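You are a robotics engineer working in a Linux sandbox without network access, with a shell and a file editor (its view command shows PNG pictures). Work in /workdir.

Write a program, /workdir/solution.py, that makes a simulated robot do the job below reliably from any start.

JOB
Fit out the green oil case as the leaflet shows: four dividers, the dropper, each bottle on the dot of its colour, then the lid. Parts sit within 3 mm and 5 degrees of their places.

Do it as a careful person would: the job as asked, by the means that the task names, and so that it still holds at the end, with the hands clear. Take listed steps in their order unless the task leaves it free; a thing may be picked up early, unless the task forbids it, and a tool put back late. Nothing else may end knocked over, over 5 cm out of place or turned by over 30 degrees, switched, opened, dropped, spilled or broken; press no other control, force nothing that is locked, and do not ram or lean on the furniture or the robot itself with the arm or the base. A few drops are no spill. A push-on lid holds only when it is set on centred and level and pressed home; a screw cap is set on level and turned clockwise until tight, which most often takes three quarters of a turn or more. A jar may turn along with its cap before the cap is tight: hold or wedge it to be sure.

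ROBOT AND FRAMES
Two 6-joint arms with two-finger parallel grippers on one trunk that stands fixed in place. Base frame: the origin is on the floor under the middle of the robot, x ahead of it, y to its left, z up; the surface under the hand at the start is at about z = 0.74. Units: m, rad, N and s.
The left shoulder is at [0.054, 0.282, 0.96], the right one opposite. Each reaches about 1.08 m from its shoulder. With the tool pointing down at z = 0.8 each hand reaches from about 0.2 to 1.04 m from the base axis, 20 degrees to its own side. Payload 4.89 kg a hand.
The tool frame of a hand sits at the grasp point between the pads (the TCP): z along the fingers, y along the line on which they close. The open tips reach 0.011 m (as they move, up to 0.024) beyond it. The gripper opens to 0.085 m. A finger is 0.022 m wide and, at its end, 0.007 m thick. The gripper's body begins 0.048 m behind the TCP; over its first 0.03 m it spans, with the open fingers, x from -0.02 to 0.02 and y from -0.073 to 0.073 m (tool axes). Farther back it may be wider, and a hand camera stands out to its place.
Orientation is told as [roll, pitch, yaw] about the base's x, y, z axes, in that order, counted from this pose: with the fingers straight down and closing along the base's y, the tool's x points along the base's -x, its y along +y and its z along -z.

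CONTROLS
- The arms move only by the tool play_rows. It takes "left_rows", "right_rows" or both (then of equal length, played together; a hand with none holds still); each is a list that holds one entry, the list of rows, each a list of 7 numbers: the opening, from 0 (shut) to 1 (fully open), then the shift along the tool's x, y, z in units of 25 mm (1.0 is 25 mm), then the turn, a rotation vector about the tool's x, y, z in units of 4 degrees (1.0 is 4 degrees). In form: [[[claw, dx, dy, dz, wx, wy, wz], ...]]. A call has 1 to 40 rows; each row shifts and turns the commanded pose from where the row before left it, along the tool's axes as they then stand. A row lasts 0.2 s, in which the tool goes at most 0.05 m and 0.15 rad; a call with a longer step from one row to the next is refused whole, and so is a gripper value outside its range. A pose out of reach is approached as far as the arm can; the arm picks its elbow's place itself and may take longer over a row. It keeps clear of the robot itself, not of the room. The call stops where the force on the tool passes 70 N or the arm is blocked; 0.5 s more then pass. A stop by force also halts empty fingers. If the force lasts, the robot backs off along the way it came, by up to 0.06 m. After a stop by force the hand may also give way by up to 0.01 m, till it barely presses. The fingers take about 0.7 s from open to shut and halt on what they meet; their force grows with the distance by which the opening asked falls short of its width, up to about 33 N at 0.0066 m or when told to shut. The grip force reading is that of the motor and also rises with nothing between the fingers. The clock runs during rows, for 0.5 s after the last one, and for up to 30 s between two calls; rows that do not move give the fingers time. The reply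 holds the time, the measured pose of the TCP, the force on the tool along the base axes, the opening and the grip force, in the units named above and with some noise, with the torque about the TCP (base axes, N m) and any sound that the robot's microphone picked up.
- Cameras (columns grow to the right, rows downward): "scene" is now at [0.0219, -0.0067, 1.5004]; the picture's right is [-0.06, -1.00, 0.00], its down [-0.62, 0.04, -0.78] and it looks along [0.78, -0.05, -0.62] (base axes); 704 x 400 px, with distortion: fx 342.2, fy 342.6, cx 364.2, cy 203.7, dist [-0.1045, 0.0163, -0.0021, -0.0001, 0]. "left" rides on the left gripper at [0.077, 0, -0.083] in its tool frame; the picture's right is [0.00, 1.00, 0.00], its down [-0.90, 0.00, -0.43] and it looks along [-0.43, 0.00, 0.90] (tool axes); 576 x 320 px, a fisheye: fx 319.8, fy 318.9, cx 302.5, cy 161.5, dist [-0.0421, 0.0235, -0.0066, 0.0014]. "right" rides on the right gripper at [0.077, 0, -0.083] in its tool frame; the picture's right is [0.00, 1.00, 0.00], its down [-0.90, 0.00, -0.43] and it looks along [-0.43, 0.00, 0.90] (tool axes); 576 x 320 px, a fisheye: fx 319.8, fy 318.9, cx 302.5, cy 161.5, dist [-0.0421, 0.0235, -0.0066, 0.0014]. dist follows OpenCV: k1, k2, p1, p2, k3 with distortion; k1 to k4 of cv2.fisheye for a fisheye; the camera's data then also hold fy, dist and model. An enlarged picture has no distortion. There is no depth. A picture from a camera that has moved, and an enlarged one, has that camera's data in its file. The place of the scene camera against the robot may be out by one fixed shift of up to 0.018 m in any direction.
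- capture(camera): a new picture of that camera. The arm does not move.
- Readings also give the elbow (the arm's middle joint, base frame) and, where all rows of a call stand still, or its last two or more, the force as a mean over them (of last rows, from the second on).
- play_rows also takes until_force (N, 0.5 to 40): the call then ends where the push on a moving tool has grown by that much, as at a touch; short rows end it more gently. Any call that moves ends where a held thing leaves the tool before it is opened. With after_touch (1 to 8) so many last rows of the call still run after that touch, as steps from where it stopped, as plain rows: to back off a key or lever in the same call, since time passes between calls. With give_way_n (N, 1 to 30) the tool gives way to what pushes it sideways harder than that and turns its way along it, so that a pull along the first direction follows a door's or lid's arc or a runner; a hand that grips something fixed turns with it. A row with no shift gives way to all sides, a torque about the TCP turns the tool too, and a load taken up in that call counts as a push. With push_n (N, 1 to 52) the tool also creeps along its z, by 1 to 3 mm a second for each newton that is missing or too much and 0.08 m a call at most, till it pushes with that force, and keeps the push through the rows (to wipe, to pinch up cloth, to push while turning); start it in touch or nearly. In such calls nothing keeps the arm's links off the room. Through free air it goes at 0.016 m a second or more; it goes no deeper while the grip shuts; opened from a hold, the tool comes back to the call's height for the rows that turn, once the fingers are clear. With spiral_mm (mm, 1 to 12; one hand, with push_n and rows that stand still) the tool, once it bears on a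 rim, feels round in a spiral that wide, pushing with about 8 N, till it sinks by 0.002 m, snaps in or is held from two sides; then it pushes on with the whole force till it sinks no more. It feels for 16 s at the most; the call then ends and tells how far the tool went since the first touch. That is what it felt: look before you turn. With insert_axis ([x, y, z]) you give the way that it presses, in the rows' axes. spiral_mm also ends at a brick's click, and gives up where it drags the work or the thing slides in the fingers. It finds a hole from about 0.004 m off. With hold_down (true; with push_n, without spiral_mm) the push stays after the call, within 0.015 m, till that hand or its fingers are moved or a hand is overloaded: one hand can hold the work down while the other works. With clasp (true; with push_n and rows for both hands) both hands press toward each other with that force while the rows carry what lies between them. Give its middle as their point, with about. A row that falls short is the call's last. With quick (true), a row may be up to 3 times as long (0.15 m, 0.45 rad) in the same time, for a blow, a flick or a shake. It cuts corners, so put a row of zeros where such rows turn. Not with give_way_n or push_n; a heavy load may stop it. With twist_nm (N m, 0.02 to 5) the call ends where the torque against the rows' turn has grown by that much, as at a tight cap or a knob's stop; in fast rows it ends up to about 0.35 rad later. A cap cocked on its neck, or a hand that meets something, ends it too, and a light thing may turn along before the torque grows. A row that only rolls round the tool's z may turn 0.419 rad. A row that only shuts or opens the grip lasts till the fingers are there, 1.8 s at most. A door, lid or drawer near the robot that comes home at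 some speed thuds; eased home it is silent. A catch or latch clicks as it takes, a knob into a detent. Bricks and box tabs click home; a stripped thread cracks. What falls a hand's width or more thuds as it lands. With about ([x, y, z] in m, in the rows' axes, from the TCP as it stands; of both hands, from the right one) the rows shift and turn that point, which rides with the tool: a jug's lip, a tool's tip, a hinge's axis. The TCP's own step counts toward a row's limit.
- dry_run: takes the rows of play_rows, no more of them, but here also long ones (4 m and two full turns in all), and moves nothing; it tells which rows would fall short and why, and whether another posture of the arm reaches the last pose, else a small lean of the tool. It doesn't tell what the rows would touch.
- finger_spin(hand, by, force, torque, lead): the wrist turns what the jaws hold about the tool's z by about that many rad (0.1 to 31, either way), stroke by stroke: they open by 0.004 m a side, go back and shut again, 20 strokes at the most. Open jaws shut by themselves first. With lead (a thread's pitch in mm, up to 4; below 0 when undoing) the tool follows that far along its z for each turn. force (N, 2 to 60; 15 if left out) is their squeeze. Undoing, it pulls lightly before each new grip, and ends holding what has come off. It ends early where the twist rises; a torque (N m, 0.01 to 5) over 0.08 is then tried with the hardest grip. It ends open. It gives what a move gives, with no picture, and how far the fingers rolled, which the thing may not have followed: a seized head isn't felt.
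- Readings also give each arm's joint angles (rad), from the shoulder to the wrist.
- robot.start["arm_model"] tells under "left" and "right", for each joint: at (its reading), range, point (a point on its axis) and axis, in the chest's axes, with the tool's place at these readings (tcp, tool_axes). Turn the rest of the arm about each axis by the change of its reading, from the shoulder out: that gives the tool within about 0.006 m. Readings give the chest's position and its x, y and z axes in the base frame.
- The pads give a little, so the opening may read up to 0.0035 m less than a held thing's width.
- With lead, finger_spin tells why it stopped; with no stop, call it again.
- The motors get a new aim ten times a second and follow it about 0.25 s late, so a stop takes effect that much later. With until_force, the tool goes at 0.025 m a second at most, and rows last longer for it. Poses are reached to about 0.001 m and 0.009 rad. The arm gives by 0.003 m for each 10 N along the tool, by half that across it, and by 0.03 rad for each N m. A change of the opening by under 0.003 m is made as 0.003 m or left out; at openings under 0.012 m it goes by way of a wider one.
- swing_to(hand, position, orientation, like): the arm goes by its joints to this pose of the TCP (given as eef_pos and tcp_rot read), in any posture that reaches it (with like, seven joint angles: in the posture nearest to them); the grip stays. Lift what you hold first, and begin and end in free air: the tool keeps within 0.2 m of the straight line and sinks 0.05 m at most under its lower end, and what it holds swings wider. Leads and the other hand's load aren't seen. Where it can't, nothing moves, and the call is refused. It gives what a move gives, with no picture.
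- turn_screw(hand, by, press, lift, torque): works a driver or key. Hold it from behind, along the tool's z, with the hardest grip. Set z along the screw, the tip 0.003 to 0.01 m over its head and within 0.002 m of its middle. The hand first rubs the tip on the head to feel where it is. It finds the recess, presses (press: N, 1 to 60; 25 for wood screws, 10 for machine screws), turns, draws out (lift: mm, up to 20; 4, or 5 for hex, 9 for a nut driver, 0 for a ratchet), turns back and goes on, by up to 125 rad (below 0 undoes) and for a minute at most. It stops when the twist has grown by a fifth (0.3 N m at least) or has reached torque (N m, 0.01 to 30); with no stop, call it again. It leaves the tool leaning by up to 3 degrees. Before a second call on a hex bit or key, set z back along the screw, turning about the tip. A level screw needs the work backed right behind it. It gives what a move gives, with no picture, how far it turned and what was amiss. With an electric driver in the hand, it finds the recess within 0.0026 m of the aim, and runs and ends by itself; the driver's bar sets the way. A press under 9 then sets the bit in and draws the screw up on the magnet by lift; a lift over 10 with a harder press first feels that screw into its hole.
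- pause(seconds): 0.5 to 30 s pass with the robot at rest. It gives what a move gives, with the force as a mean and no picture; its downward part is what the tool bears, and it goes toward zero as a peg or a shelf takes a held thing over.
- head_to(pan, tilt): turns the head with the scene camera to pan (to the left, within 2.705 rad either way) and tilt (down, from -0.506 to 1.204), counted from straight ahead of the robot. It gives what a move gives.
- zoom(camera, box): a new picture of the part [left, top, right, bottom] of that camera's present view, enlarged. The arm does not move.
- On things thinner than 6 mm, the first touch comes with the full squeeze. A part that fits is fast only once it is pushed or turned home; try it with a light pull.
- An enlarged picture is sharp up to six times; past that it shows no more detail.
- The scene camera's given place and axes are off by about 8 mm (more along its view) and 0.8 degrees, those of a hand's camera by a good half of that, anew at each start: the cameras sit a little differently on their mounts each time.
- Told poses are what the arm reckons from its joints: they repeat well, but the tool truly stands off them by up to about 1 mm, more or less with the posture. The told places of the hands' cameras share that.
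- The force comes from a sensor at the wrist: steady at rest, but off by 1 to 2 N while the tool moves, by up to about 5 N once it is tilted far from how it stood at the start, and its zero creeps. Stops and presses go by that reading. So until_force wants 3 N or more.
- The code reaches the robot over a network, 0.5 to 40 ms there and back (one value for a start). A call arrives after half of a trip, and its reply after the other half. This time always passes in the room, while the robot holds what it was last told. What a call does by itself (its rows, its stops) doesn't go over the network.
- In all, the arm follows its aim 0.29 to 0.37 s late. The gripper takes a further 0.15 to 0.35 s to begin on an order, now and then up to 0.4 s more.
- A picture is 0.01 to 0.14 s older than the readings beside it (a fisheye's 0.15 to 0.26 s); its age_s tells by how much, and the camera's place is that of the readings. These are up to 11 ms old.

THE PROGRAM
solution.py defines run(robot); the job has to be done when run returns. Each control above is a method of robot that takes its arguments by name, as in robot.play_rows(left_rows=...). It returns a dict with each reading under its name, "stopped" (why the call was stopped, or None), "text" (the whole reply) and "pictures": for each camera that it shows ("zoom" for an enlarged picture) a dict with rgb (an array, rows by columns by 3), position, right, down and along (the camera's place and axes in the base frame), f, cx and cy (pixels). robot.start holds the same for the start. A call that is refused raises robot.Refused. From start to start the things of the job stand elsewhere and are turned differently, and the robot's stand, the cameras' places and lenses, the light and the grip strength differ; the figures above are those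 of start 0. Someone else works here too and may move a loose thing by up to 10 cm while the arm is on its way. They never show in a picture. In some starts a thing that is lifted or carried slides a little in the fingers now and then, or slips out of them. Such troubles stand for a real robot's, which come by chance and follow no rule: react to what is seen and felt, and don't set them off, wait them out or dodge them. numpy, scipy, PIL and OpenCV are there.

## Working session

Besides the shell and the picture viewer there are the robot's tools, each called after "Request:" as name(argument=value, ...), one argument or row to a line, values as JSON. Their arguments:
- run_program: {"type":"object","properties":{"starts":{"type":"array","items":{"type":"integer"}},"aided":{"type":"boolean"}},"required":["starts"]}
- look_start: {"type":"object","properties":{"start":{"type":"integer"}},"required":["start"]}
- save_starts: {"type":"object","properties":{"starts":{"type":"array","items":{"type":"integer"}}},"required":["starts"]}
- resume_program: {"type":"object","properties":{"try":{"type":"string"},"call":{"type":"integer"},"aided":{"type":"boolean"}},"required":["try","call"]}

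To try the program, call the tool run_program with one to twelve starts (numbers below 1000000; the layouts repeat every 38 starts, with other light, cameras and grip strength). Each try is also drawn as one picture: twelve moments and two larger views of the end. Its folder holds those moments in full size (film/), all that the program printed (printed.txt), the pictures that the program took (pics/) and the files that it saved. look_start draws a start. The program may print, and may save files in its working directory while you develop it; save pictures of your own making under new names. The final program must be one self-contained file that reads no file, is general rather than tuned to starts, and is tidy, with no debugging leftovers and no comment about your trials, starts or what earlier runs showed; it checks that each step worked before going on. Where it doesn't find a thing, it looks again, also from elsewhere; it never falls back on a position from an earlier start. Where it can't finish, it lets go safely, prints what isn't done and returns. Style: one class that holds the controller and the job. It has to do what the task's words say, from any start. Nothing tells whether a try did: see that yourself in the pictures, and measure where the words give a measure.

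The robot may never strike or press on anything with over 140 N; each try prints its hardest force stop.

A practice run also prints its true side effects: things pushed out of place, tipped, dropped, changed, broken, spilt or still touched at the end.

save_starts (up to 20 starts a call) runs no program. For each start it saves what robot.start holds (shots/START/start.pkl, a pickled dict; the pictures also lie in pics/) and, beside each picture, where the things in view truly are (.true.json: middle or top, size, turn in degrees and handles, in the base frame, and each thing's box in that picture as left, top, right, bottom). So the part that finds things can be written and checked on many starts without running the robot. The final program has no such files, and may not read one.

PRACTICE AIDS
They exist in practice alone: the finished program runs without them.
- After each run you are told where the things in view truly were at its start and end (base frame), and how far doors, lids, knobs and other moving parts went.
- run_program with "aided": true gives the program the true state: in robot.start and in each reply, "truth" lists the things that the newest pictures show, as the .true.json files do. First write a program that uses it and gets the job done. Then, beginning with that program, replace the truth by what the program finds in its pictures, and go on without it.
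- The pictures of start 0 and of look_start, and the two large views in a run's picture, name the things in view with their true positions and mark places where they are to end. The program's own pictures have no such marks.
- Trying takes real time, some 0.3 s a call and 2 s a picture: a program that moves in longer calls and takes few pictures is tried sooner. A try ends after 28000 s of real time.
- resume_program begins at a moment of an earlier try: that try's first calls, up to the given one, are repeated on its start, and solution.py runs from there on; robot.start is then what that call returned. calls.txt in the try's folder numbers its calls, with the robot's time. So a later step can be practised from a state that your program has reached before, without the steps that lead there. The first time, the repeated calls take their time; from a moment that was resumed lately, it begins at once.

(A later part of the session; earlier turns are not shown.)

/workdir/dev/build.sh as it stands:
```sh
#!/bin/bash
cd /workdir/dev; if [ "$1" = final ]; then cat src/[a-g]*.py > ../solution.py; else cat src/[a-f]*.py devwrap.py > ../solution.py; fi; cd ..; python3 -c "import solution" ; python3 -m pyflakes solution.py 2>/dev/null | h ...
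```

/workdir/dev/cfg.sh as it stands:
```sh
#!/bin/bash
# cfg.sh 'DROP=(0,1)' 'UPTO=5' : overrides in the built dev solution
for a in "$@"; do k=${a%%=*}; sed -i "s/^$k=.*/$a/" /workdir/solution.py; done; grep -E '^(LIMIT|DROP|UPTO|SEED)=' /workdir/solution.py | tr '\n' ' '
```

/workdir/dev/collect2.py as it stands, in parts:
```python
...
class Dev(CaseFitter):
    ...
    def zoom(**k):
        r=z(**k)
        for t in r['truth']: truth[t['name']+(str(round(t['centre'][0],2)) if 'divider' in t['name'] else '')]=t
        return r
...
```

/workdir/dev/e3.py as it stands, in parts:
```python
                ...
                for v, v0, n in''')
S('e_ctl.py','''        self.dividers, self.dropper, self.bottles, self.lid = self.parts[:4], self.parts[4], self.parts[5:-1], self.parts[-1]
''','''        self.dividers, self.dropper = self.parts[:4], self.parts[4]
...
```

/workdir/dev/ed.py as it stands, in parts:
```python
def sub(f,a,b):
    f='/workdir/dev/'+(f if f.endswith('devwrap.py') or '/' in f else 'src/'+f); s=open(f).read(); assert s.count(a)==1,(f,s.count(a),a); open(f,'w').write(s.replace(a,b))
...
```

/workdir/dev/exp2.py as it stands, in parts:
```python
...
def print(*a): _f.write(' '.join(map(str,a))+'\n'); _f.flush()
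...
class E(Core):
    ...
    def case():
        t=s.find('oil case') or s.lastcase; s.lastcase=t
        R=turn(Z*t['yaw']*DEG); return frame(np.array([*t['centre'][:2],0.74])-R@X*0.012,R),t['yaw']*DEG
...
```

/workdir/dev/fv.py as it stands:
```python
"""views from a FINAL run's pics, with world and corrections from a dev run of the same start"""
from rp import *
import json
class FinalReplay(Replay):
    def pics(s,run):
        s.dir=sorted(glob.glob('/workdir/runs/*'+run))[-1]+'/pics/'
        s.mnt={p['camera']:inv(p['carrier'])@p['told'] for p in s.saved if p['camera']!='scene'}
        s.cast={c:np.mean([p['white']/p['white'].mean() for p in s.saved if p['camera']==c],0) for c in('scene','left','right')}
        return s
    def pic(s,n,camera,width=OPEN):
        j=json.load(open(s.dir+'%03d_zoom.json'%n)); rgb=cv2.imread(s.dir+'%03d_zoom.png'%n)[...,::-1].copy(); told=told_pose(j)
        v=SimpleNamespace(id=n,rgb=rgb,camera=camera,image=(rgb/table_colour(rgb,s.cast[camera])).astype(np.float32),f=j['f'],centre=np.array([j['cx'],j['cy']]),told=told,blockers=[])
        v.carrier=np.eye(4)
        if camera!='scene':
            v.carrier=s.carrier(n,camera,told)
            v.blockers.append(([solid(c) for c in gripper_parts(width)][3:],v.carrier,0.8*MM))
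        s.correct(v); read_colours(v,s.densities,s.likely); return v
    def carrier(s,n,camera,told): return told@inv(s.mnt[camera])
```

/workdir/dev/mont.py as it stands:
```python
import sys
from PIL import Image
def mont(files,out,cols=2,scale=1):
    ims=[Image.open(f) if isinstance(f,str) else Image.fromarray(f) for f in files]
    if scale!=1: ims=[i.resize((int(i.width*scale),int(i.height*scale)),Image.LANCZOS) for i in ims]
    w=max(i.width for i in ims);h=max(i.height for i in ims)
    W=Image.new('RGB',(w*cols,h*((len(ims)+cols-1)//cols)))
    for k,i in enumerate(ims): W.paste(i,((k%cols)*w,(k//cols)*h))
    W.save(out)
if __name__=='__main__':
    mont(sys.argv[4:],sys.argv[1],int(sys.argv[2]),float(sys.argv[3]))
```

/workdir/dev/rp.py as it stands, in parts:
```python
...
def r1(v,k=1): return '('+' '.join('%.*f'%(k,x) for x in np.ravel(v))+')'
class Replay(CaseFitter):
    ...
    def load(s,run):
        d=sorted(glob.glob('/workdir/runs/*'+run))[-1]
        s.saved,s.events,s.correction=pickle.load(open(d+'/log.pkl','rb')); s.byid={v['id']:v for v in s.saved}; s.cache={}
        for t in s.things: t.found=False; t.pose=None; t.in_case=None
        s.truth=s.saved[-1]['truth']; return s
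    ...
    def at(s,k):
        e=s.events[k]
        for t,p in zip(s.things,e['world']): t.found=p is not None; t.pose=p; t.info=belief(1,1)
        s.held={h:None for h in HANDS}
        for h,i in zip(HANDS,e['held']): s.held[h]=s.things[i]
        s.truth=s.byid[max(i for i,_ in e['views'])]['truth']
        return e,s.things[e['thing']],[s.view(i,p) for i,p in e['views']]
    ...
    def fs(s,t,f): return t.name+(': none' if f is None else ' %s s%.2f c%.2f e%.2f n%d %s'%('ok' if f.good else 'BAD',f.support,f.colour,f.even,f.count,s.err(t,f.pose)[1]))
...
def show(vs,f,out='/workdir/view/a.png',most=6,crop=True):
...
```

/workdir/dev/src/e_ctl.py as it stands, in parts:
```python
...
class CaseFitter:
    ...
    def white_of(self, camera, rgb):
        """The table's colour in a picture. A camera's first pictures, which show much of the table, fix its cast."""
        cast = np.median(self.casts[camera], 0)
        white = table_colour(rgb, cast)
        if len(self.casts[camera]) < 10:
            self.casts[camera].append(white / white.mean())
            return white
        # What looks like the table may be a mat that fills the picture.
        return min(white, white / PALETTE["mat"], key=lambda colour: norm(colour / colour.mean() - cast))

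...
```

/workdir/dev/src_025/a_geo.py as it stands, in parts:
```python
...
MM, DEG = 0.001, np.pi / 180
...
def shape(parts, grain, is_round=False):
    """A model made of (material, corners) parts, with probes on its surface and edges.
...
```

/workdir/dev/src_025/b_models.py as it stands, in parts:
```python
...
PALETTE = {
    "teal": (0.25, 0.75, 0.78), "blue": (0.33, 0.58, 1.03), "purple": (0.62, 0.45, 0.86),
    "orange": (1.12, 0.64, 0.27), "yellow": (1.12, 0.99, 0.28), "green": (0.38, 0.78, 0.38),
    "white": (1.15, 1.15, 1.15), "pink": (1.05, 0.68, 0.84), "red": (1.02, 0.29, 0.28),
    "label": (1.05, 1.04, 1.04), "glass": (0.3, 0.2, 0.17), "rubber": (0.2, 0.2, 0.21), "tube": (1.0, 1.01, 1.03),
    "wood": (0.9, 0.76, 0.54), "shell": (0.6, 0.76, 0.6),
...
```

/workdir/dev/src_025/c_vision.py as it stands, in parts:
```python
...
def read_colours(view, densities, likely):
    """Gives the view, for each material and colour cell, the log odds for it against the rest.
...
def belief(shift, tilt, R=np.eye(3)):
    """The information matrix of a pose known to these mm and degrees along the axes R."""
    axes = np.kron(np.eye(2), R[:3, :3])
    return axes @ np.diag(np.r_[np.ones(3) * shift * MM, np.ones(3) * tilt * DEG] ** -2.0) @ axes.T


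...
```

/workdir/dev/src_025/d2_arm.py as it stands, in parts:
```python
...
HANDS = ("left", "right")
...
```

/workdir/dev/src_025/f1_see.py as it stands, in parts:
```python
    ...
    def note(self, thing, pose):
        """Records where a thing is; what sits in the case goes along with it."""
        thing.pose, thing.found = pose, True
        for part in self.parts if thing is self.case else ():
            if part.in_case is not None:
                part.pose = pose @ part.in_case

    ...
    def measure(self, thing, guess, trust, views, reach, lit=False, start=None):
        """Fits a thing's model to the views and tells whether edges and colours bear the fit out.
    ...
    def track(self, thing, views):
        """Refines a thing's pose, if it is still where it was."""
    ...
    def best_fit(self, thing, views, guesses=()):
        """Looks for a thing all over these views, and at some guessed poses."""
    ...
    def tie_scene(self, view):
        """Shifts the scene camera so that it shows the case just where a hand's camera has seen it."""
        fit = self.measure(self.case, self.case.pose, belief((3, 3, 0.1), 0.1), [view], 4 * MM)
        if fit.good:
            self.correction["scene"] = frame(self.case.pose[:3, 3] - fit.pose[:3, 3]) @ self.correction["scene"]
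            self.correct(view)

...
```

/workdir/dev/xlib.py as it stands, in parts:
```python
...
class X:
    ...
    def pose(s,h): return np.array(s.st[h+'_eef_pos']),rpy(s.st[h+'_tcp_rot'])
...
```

```bash
cd /workdir/dev; cat > wb3.py <<'EOF'
from rp import *
s=Replay(); ims=[]
for run,ids in (('024_start84',(379,396)),('026_start117',(204,)),('023_start15',(293,))):
    s.load(run); s.casts={c:[np.ones(3)] for c in s.casts}; new={p['id']:s.white_of(p['camera'],cv2.imdecode(p['png'],1)) for p in s.saved}
    for id in ids:
        k=[k for k,e in enumerate(s.events) if e['good'] and id in [i for i,_ in e['views']]][0]
        e,th,vs=s.at(k); v=[x for x in vs if x.id==id][0]
        for white in (s.byid[id]['white'],new[id]):
            v.image=(v.rgb/white).astype(np.float32); read_colours(v,s.densities,s.likely)
            f=s.measure(th,e['guess'],e['trust'],vs,e['reach'],*e['lit']); print(run,id,e['by'],r1(white,0),s.fs(th,f))
            ims.append(cv2.resize(np.clip(v.image*200,0,255).astype(np.uint8),(300,300)))
mont(ims,'/workdir/view/a.png',4)
EOF
./py wb3.py
```

```text
024_start84 379 track (130 140 147) yellow bottle ok s0.89 c0.97 e0.03 n197 err(0.2 1.3 -0.2) tilt 0.1/0
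024_start84 379 track (205 197 186) yellow bottle ok s0.87 c0.78 e0.03 n197 err(0.2 1.3 -0.2) tilt 0.1/0
024_start84 396 track (122 133 140) yellow bottle ok s0.89 c0.93 e0.02 n203 err(-0.6 1.4 -0.8) tilt 0.1/0
024_start84 396 track (210 196 182) yellow bottle ok s0.87 c0.65 e0.02 n203 err(-0.6 1.4 -0.7) tilt 0.1/0
026_start117 204 track (126 141 154) dropper ok s0.91 c0.66 e0.07 n172 err(0.2 -0.5 -0.5) tilt 0.8/9
026_start117 204 track (147 155 162) dropper ok s0.91 c1.00 e0.07 n172 err(0.2 -0.5 -0.5) tilt 0.8/9
023_start15 293 track (116 116 119) dropper ok s0.92 c0.97 e0.29 n169 err(0.2 -1.3 0.1) tilt 0.7/0
023_start15 293 track (184 163 150) dropper ok s0.90 c0.92 e0.30 n169 err(0.2 -1.3 0.1) tilt 0.7/0
```

View /workdir/view/a.png

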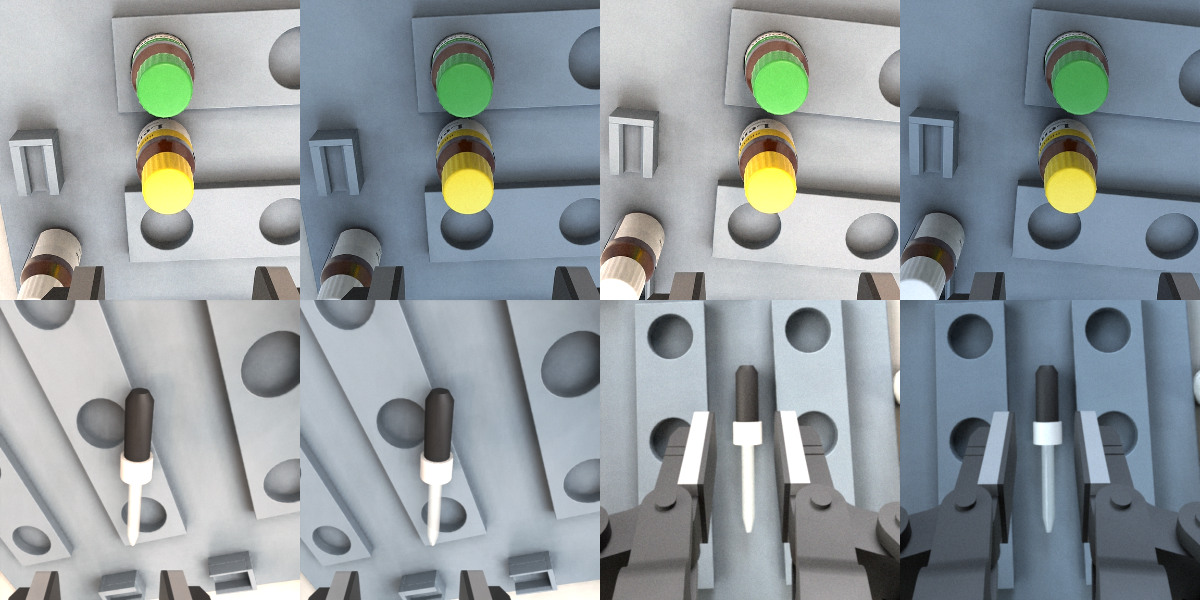

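```bash
cd /workdir/dev; cat > e4.py <<'EOF'
from ed import *
sub('e_ctl.py','''        # What looks like the table may be a mat that fills the picture.
        return min(white, white / PALETTE["mat"], key''','''        # What looks like the table may be a mat, darker and bluer, that fills the picture.
        return min(white, white / (0.65, 0.71, 0.77), key''')
EOF
./py e4.py; ./py wb2.py | cut -c1-120; cat > t9.py <<'EOF'
from fv import *
s=FinalReplay().load('026_start117')
s.casts={c:[np.ones(3)] for c in s.casts}; [s.white_of(p['camera'],cv2.imdecode(p['png'],1)) for p in s.saved]
s.pics('025_start117'); e,t,_=s.at(301); d=s.dropper; d.lost=1
def pic(n):
    v=s.pic(n,'right'); w=s.white_of('right',v.rgb); v.image=(v.rgb/w).astype(np.float32); read_colours(v,s.densities,s.likely); print(n,r1(w,0),end=' '); return v
for ns in ((296,298),(300,303,305),(307,309),(335,337,339),(364,366,368),(393,396,398)):
    vs=[pic(n) for n in ns]; print()
    for rep in range(2):
        g=s.best_fit(d,vs,[d.pose]*(len(ns)==3)); print(ns,' best',s.fs(d,g))
    if ns==(296,298): d.pose=g.pose
EOF
./py t9.py
```

```text
023_start15 255 l x1.41 tint +0.007 dark  1.00>1.00
023_start15 293 r x1.41 tint -0.023 dropp 0.97>1.00
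023_start20 380 r x1.42 tint +0.013 purpl 0.49>0.78
023_start20 540 r x1.41 tint +0.015 pink  0.66>0.82
023_start24 382 r x1.40 tint +0.011 purpl 0.58>0.90
023_start34 187 l x1.41 tint -0.030 dark  1.00>1.00
023_start34 502 r x1.10 tint +0.002 white 0.91>0.92; tray 0.97>0.99
023_start34 504 r x1.39 tint -0.008 white 0.51>0.93
023_start34 629 l x1.16 tint -0.056 
023_start34 631 l x1.18 tint -0.043 
023_start34 633 l x1.18 tint -0.055 
023_start34 635 l x1.21 tint -0.052 
023_start34 642 l x1.18 tint -0.055 
023_start34 644 l x1.18 tint -0.051 
023_start34 646 l x1.14 tint -0.036 
023_start34 653 l x0.94 tint -0.018 leafl 0.98>0.99; case 1.00>1.00; tray 1.00>1.00; lid 0.92>0.96
023_start34 655 l x1.22 tint -0.051 leafl 1.00>1.00; case 1.00>1.00; tray 1.00>1.00; lid 0.30>0.99
023_start34 685 l x1.06 tint +0.039 lid 0.71>0.73
023_start37 461 r x1.40 tint +0.013 purpl 0.67>0.87
024_start102 150 l x1.45 tint -0.016 dark  0.97>1.00
024_start102 404 r x1.10 tint +0.001 white 0.95>0.93; tray 0.98>0.97; pink  0.81>0.77
024_start102 406 r x1.44 tint -0.012 white 0.17>0.90
024_start102 426 r x1.14 tint +0.021 pink  0.88>0.91; tray 0.99>0.99
024_start102 428 r x1.16 tint +0.011 pink  0.86>0.84; tray 0.98>0.97
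024_start102 430 r x1.40 tint +0.008 pink  0.15>0.71
024_start102 481 l x1.16 tint -0.054 lid 0.88>0.99; rack 0.77>0.99
024_start102 483 l x1.21 tint -0.045 lid 0.41>1.00; rack 0.34>1.00
024_start102 485 l x1.21 tint -0.052 lid 0.60>0.97
024_start104 232 r x1.42 tint +0.015 teal  0.61>0.80
024_start104 282 r x1.41 tint +0.017 purpl 0.41>0.84
024_start109 147 l x1.12 tint -0.016 dark  1.00>1.00
024_start109 352 r x1.05 tint +0.006 white 0.86>0.86
024_start111 255 r x1.38 tint +0.004 purpl 0.50>0.83
024_start84 379 r x1.41 tint +0.003 yello 0.81>0.56
024_start84 396 r x1.49 tint -0.018 yello 0.80>0.55
024_start85 299 r x1.40 tint +0.013 teal  0.73>0.90
024_start85 412 r x1.41 tint +0.010 yello 0.66>0.92
024_start90 197 r x1.41 tint +0.003 teal  0.74>0.85
024_start90 249 r x1.08 tint +0.034 purpl 0.85>0.93
024_start99 281 l x1.34 tint -0.005 dark  1.00>1.00
024_start99 377 r x1.40 tint +0.011 purpl 0.61>0.88
024_start99 402 r x1.40 tint +0.011 orang 0.40>0.89
026_start117 176 l x0.95 tint +0.011 dark  1.00>1.00
026_start117 202 r x1.10 tint +0.019 dropp 0.84>0.98; tray 0.96>0.99
026_start117 204 r x1.56 tint -0.030 dropp 0.30>0.97
296 (195 197 196) 298 (185 186 185) 
(296, 298)  best dropper ok s0.77 c1.00 e0.25 n356 err(27.0 -4.2 -6.5) !! tilt 2.1/9
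(296, 298)  best dropper ok s0.77 c1.00 e0.24 n359 err(27.3 -4.2 -7.6) !! tilt 1.9/9
300 (167 170 171) 303 (182 187 190) 305 (172 174 174) 
(300, 303, 305)  best dropper ok s0.81 c1.00 e0.27 n534 err(27.1 -4.3 -7.6) !! tilt 2.6/9
(300, 303, 305)  best dropper ok s0.81 c1.00 e0.26 n535 err(27.0 -4.3 -7.2) !! tilt 2.7/9
307 (199 201 200) 309 (199 202 200) 
(307, 309)  best dropper ok s0.79 c1.00 e0.24 n359 err(27.0 -4.3 -7.6) !! tilt 1.9/9
(307, 309)  best dropper ok s0.79 c1.00 e0.22 n356 err(27.0 -4.3 -7.6) !! tilt 2.0/9
335 (170 173 173) 337 (192 195 195) 339 (165 167 167) 
(335, 337, 339)  best dropper ok s0.83 c0.99 e0.27 n530 err(27.1 -4.3 -7.3) !! tilt 3.1/9
(335, 337, 339)  best dropper ok s0.82 c1.00 e0.27 n531 err(27.2 -4.3 -7.2) !! tilt 3.0/9
364 (165 168 168) 366 (174 177 178) 368 (165 167 168) 
(364, 366, 368)  best dropper ok s0.81 c0.99 e0.25 n537 err(27.2 -4.3 -7.4) !! tilt 2.8/9
(364, 366, 368)  best dropper ok s0.81 c1.00 e0.23 n538 err(27.2 -4.3 -7.4) !! tilt 2.8/9
393 (173 176 177) 396 (188 192 192) 398 (170 173 173) 
(393, 396, 398)  best dropper ok s0.81 c0.99 e0.28 n536 err(27.1 -4.2 -7.3) !! tilt 2.9/9
(393, 396, 398)  best dropper ok s0.81 c0.99 e0.25 n539 err(27.1 -4.2 -7.2) !! tilt 2.9/9
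```

```bash
cd /workdir/dev; cat > pv.py <<'EOF'
"""pv.py RUN T0 T1 [STEP] [COLS] [SIZE]: montage of a final run's own pictures between two robot times"""
import sys,glob,cv2,numpy as np,json,os
d=sorted(glob.glob('/workdir/runs/*'+sys.argv[1]))[-1]; t0,t1=map(float,sys.argv[2:4]); step,cols,size=([int(a) for a in sys.argv[4:]]+[1,8,200][len(sys.argv)-4:])
calls=[l.split() for l in open(d+'/calls.txt')]
z=[(int(c[0]),float(c[1])) for c in calls if c[3] in('zoom','capture')]
fs=sorted(glob.glob(d+'/pics/*.png'),key=lambda f:int(os.path.basename(f).split('_')[0]))[-len(z):]
if t0<0: t0,t1=z[-1][1]+t0,z[-1][1]+t1
ims=[]
for f,(n,t) in [p for p in zip(fs,z) if t0<=p[1][1]<=t1][::step]:
    im=cv2.imread(f); k=size/max(im.shape[:2]); im=cv2.resize(im,None,fx=k,fy=k,interpolation=cv2.INTER_AREA); o=np.zeros((size,size,3),np.uint8); o[:im.shape[0],:im.shape[1]]=im[:size,:size]
    cv2.putText(o,'%s t%.0f'%(os.path.basename(f).split('_')[0],t),(3,12),0,0.45,(0,0,255),1); ims.append(o)
ims+=[ims[0]*0]*(-len(ims)%cols)
cv2.imwrite('/workdir/view/a.png',np.vstack([np.hstack(ims[i:i+cols]) for i in range(0,len(ims),cols)])); print(len(ims))
EOF
python3 pv.py 025_start114 300 420 1 8 180
```

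```text
16
```

View /workdir/view/a.png

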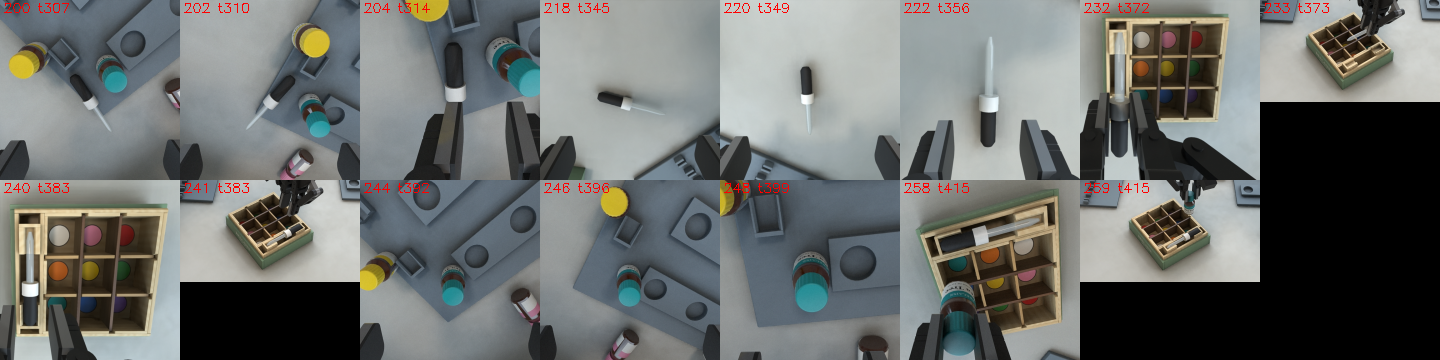

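```bash
cd /workdir/dev; ls ../runs/025_start114/pics/*.png | tail -14 | xargs -n1 basename | tr '\n' ' '; for n in 222 232 240; do cut -c1-60 ../runs/025_start114/pics/${n}_zoom.json; echo; done; cat > t10.py <<'EOF'
from fv import *
s=FinalReplay().load('026_start114').pics('025_start114')
e,t,_=s.at(268); d=s.dropper
for p in s.dividers: p.in_case=inv(s.case.pose)@p.pose
def off(f): return r1(((inv(s.case.pose)@f.pose)-d.seat)[:3,3]/MM)+' s%.2f n%d'%(f.support,f.count)
ims=[]
for hand in HANDS:
  own=s.pic(240,hand,0.025); sc=s.pic(241,'scene'); f=s.track(s.case,[own]); print(hand,s.fs(s.case,f))
  if f.support>0.7:
    s.tie_scene(sc)
    for vs in ([own,sc],[own],[sc]):
        f=s.measure(d,s.case.pose@d.seat,belief((2,2,0.3),0.7),vs,5*MM); print('  ',[v.camera for v in vs],off(f))
        if len(vs)==2: show(vs,f)
for n in (258,):
    own=s.pic(n,'right',0.02); f=s.track(s.case,[own]); print(n,s.fs(s.case,f)); f=s.measure(d,s.case.pose@d.seat,belief((2,2,0.3),0.7),[own],5*MM); print(off(f))
ns=sorted(int(os.path.basename(f)[:3]) for f in glob.glob(s.dir+'*zoom.png'))[-14:]
for n in ns:
    own=s.pic(n,'left'); f=s.measure(s.case,s.case.pose,belief(2,0.5),[own],4*MM)
    if f.good and own.told[2,3]<1.3 and f.support>0.55:
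        s.note(s.case,f.pose); f=s.measure(d,s.case.pose@d.seat,belief((2,2,0.3),0.7),[own],5*MM); print(n,off(f))
EOF
./py t10.py
```

```text
480_zoom.png 481_zoom.png 489_zoom.png 490_zoom.png 494_zoom.png 496_zoom.png 497_zoom.png 499_zoom.png 501_zoom.png 503_zoom.png 512_zoom.png 513_zoom.png 524_zoom.png 526_zoom.png {"position": [0.6652, 0.2498, 0.9481], "right": [0.5102, -0.

{"position": [0.5635, -0.0039, 0.9848], "right": [0.8167, 0.

{"position": [0.5623, 0.0015, 0.9833], "right": [0.8168, 0.5

left case ok s0.82 c0.95 e0.29 n706 err(0.6 -1.5 0.0) tilt 0.0/0
   ['left', 'scene'] (-0.3 1.2 -0.0) s0.83 n228
   ['left'] (-0.4 1.3 0.0) s0.87 n106
   ['scene'] (0.4 0.2 0.0) s0.79 n118
right case BAD s0.45 c0.82 e0.56 n732 err(2.9 -2.7 -0.2) !! tilt 0.1/0
258 case ok s0.73 c0.87 e0.31 n777 err(0.4 -0.3 0.1) tilt 0.1/0
(-0.2 1.5 -0.0) s0.86 n82
494 (-0.9 1.0 0.0) s0.78 n103
496 (-0.3 1.1 0.1) s0.82 n110
```

```bash
cd /workdir/dev; cat > last.py <<'EOF'
"""last.py RUN...: the audit picture before the lid (the one with the most saturated pixels among the last 14) """
import sys,glob,cv2,numpy as np,os,json
ims=[]
for r in sys.argv[1:]:
    d=sorted(glob.glob('/workdir/runs/*'+r))[-1]
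    fs=sorted(glob.glob(d+'/pics/*zoom.png'),key=lambda f:int(os.path.basename(f).split('_')[0]))[-16:]
    fs=[f for f in fs if json.load(open(f[:-3]+'json'))['position'][2]<1.3]
    def sc(f):
        h=cv2.cvtColor(cv2.imread(f),cv2.COLOR_BGR2HSV); return np.sum((h[...,1]>130)&(h[...,2]>120)&((h[...,0]>100)|(h[...,0]<6)))
    ok=[f for f in fs if sc(f)>0.4*max(map(sc,fs))]; f=ok[-1]
    im=cv2.resize(cv2.imread(f),(400,400),interpolation=cv2.INTER_AREA); cv2.putText(im,r+' '+os.path.basename(f)[:4],(3,14),0,0.5,(0,0,255),1); ims.append(im)
c=min(4,len(ims)); ims+=[ims[0]*0]*(-len(ims)%c)
cv2.imwrite('/workdir/view/a.png',np.vstack([np.hstack(ims[i:i+c]) for i in range(0,len(ims),c)]))
EOF
python3 last.py 025_start115 025_start125 025_start126
```

```text
(no output)
```

View /workdir/view/a.png

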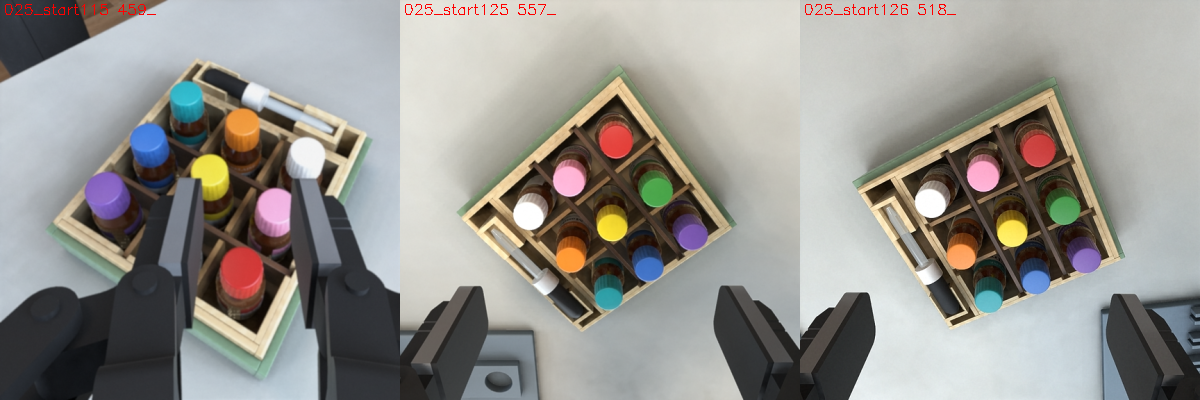

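```bash
cd /workdir; cp -r dev/src dev/src_027; dev/build.sh; dev/cfg.sh LIMIT=1600
```

```text
2076 solution.py
LIMIT=1600 DROP=() UPTO=99 SEED=0 
```

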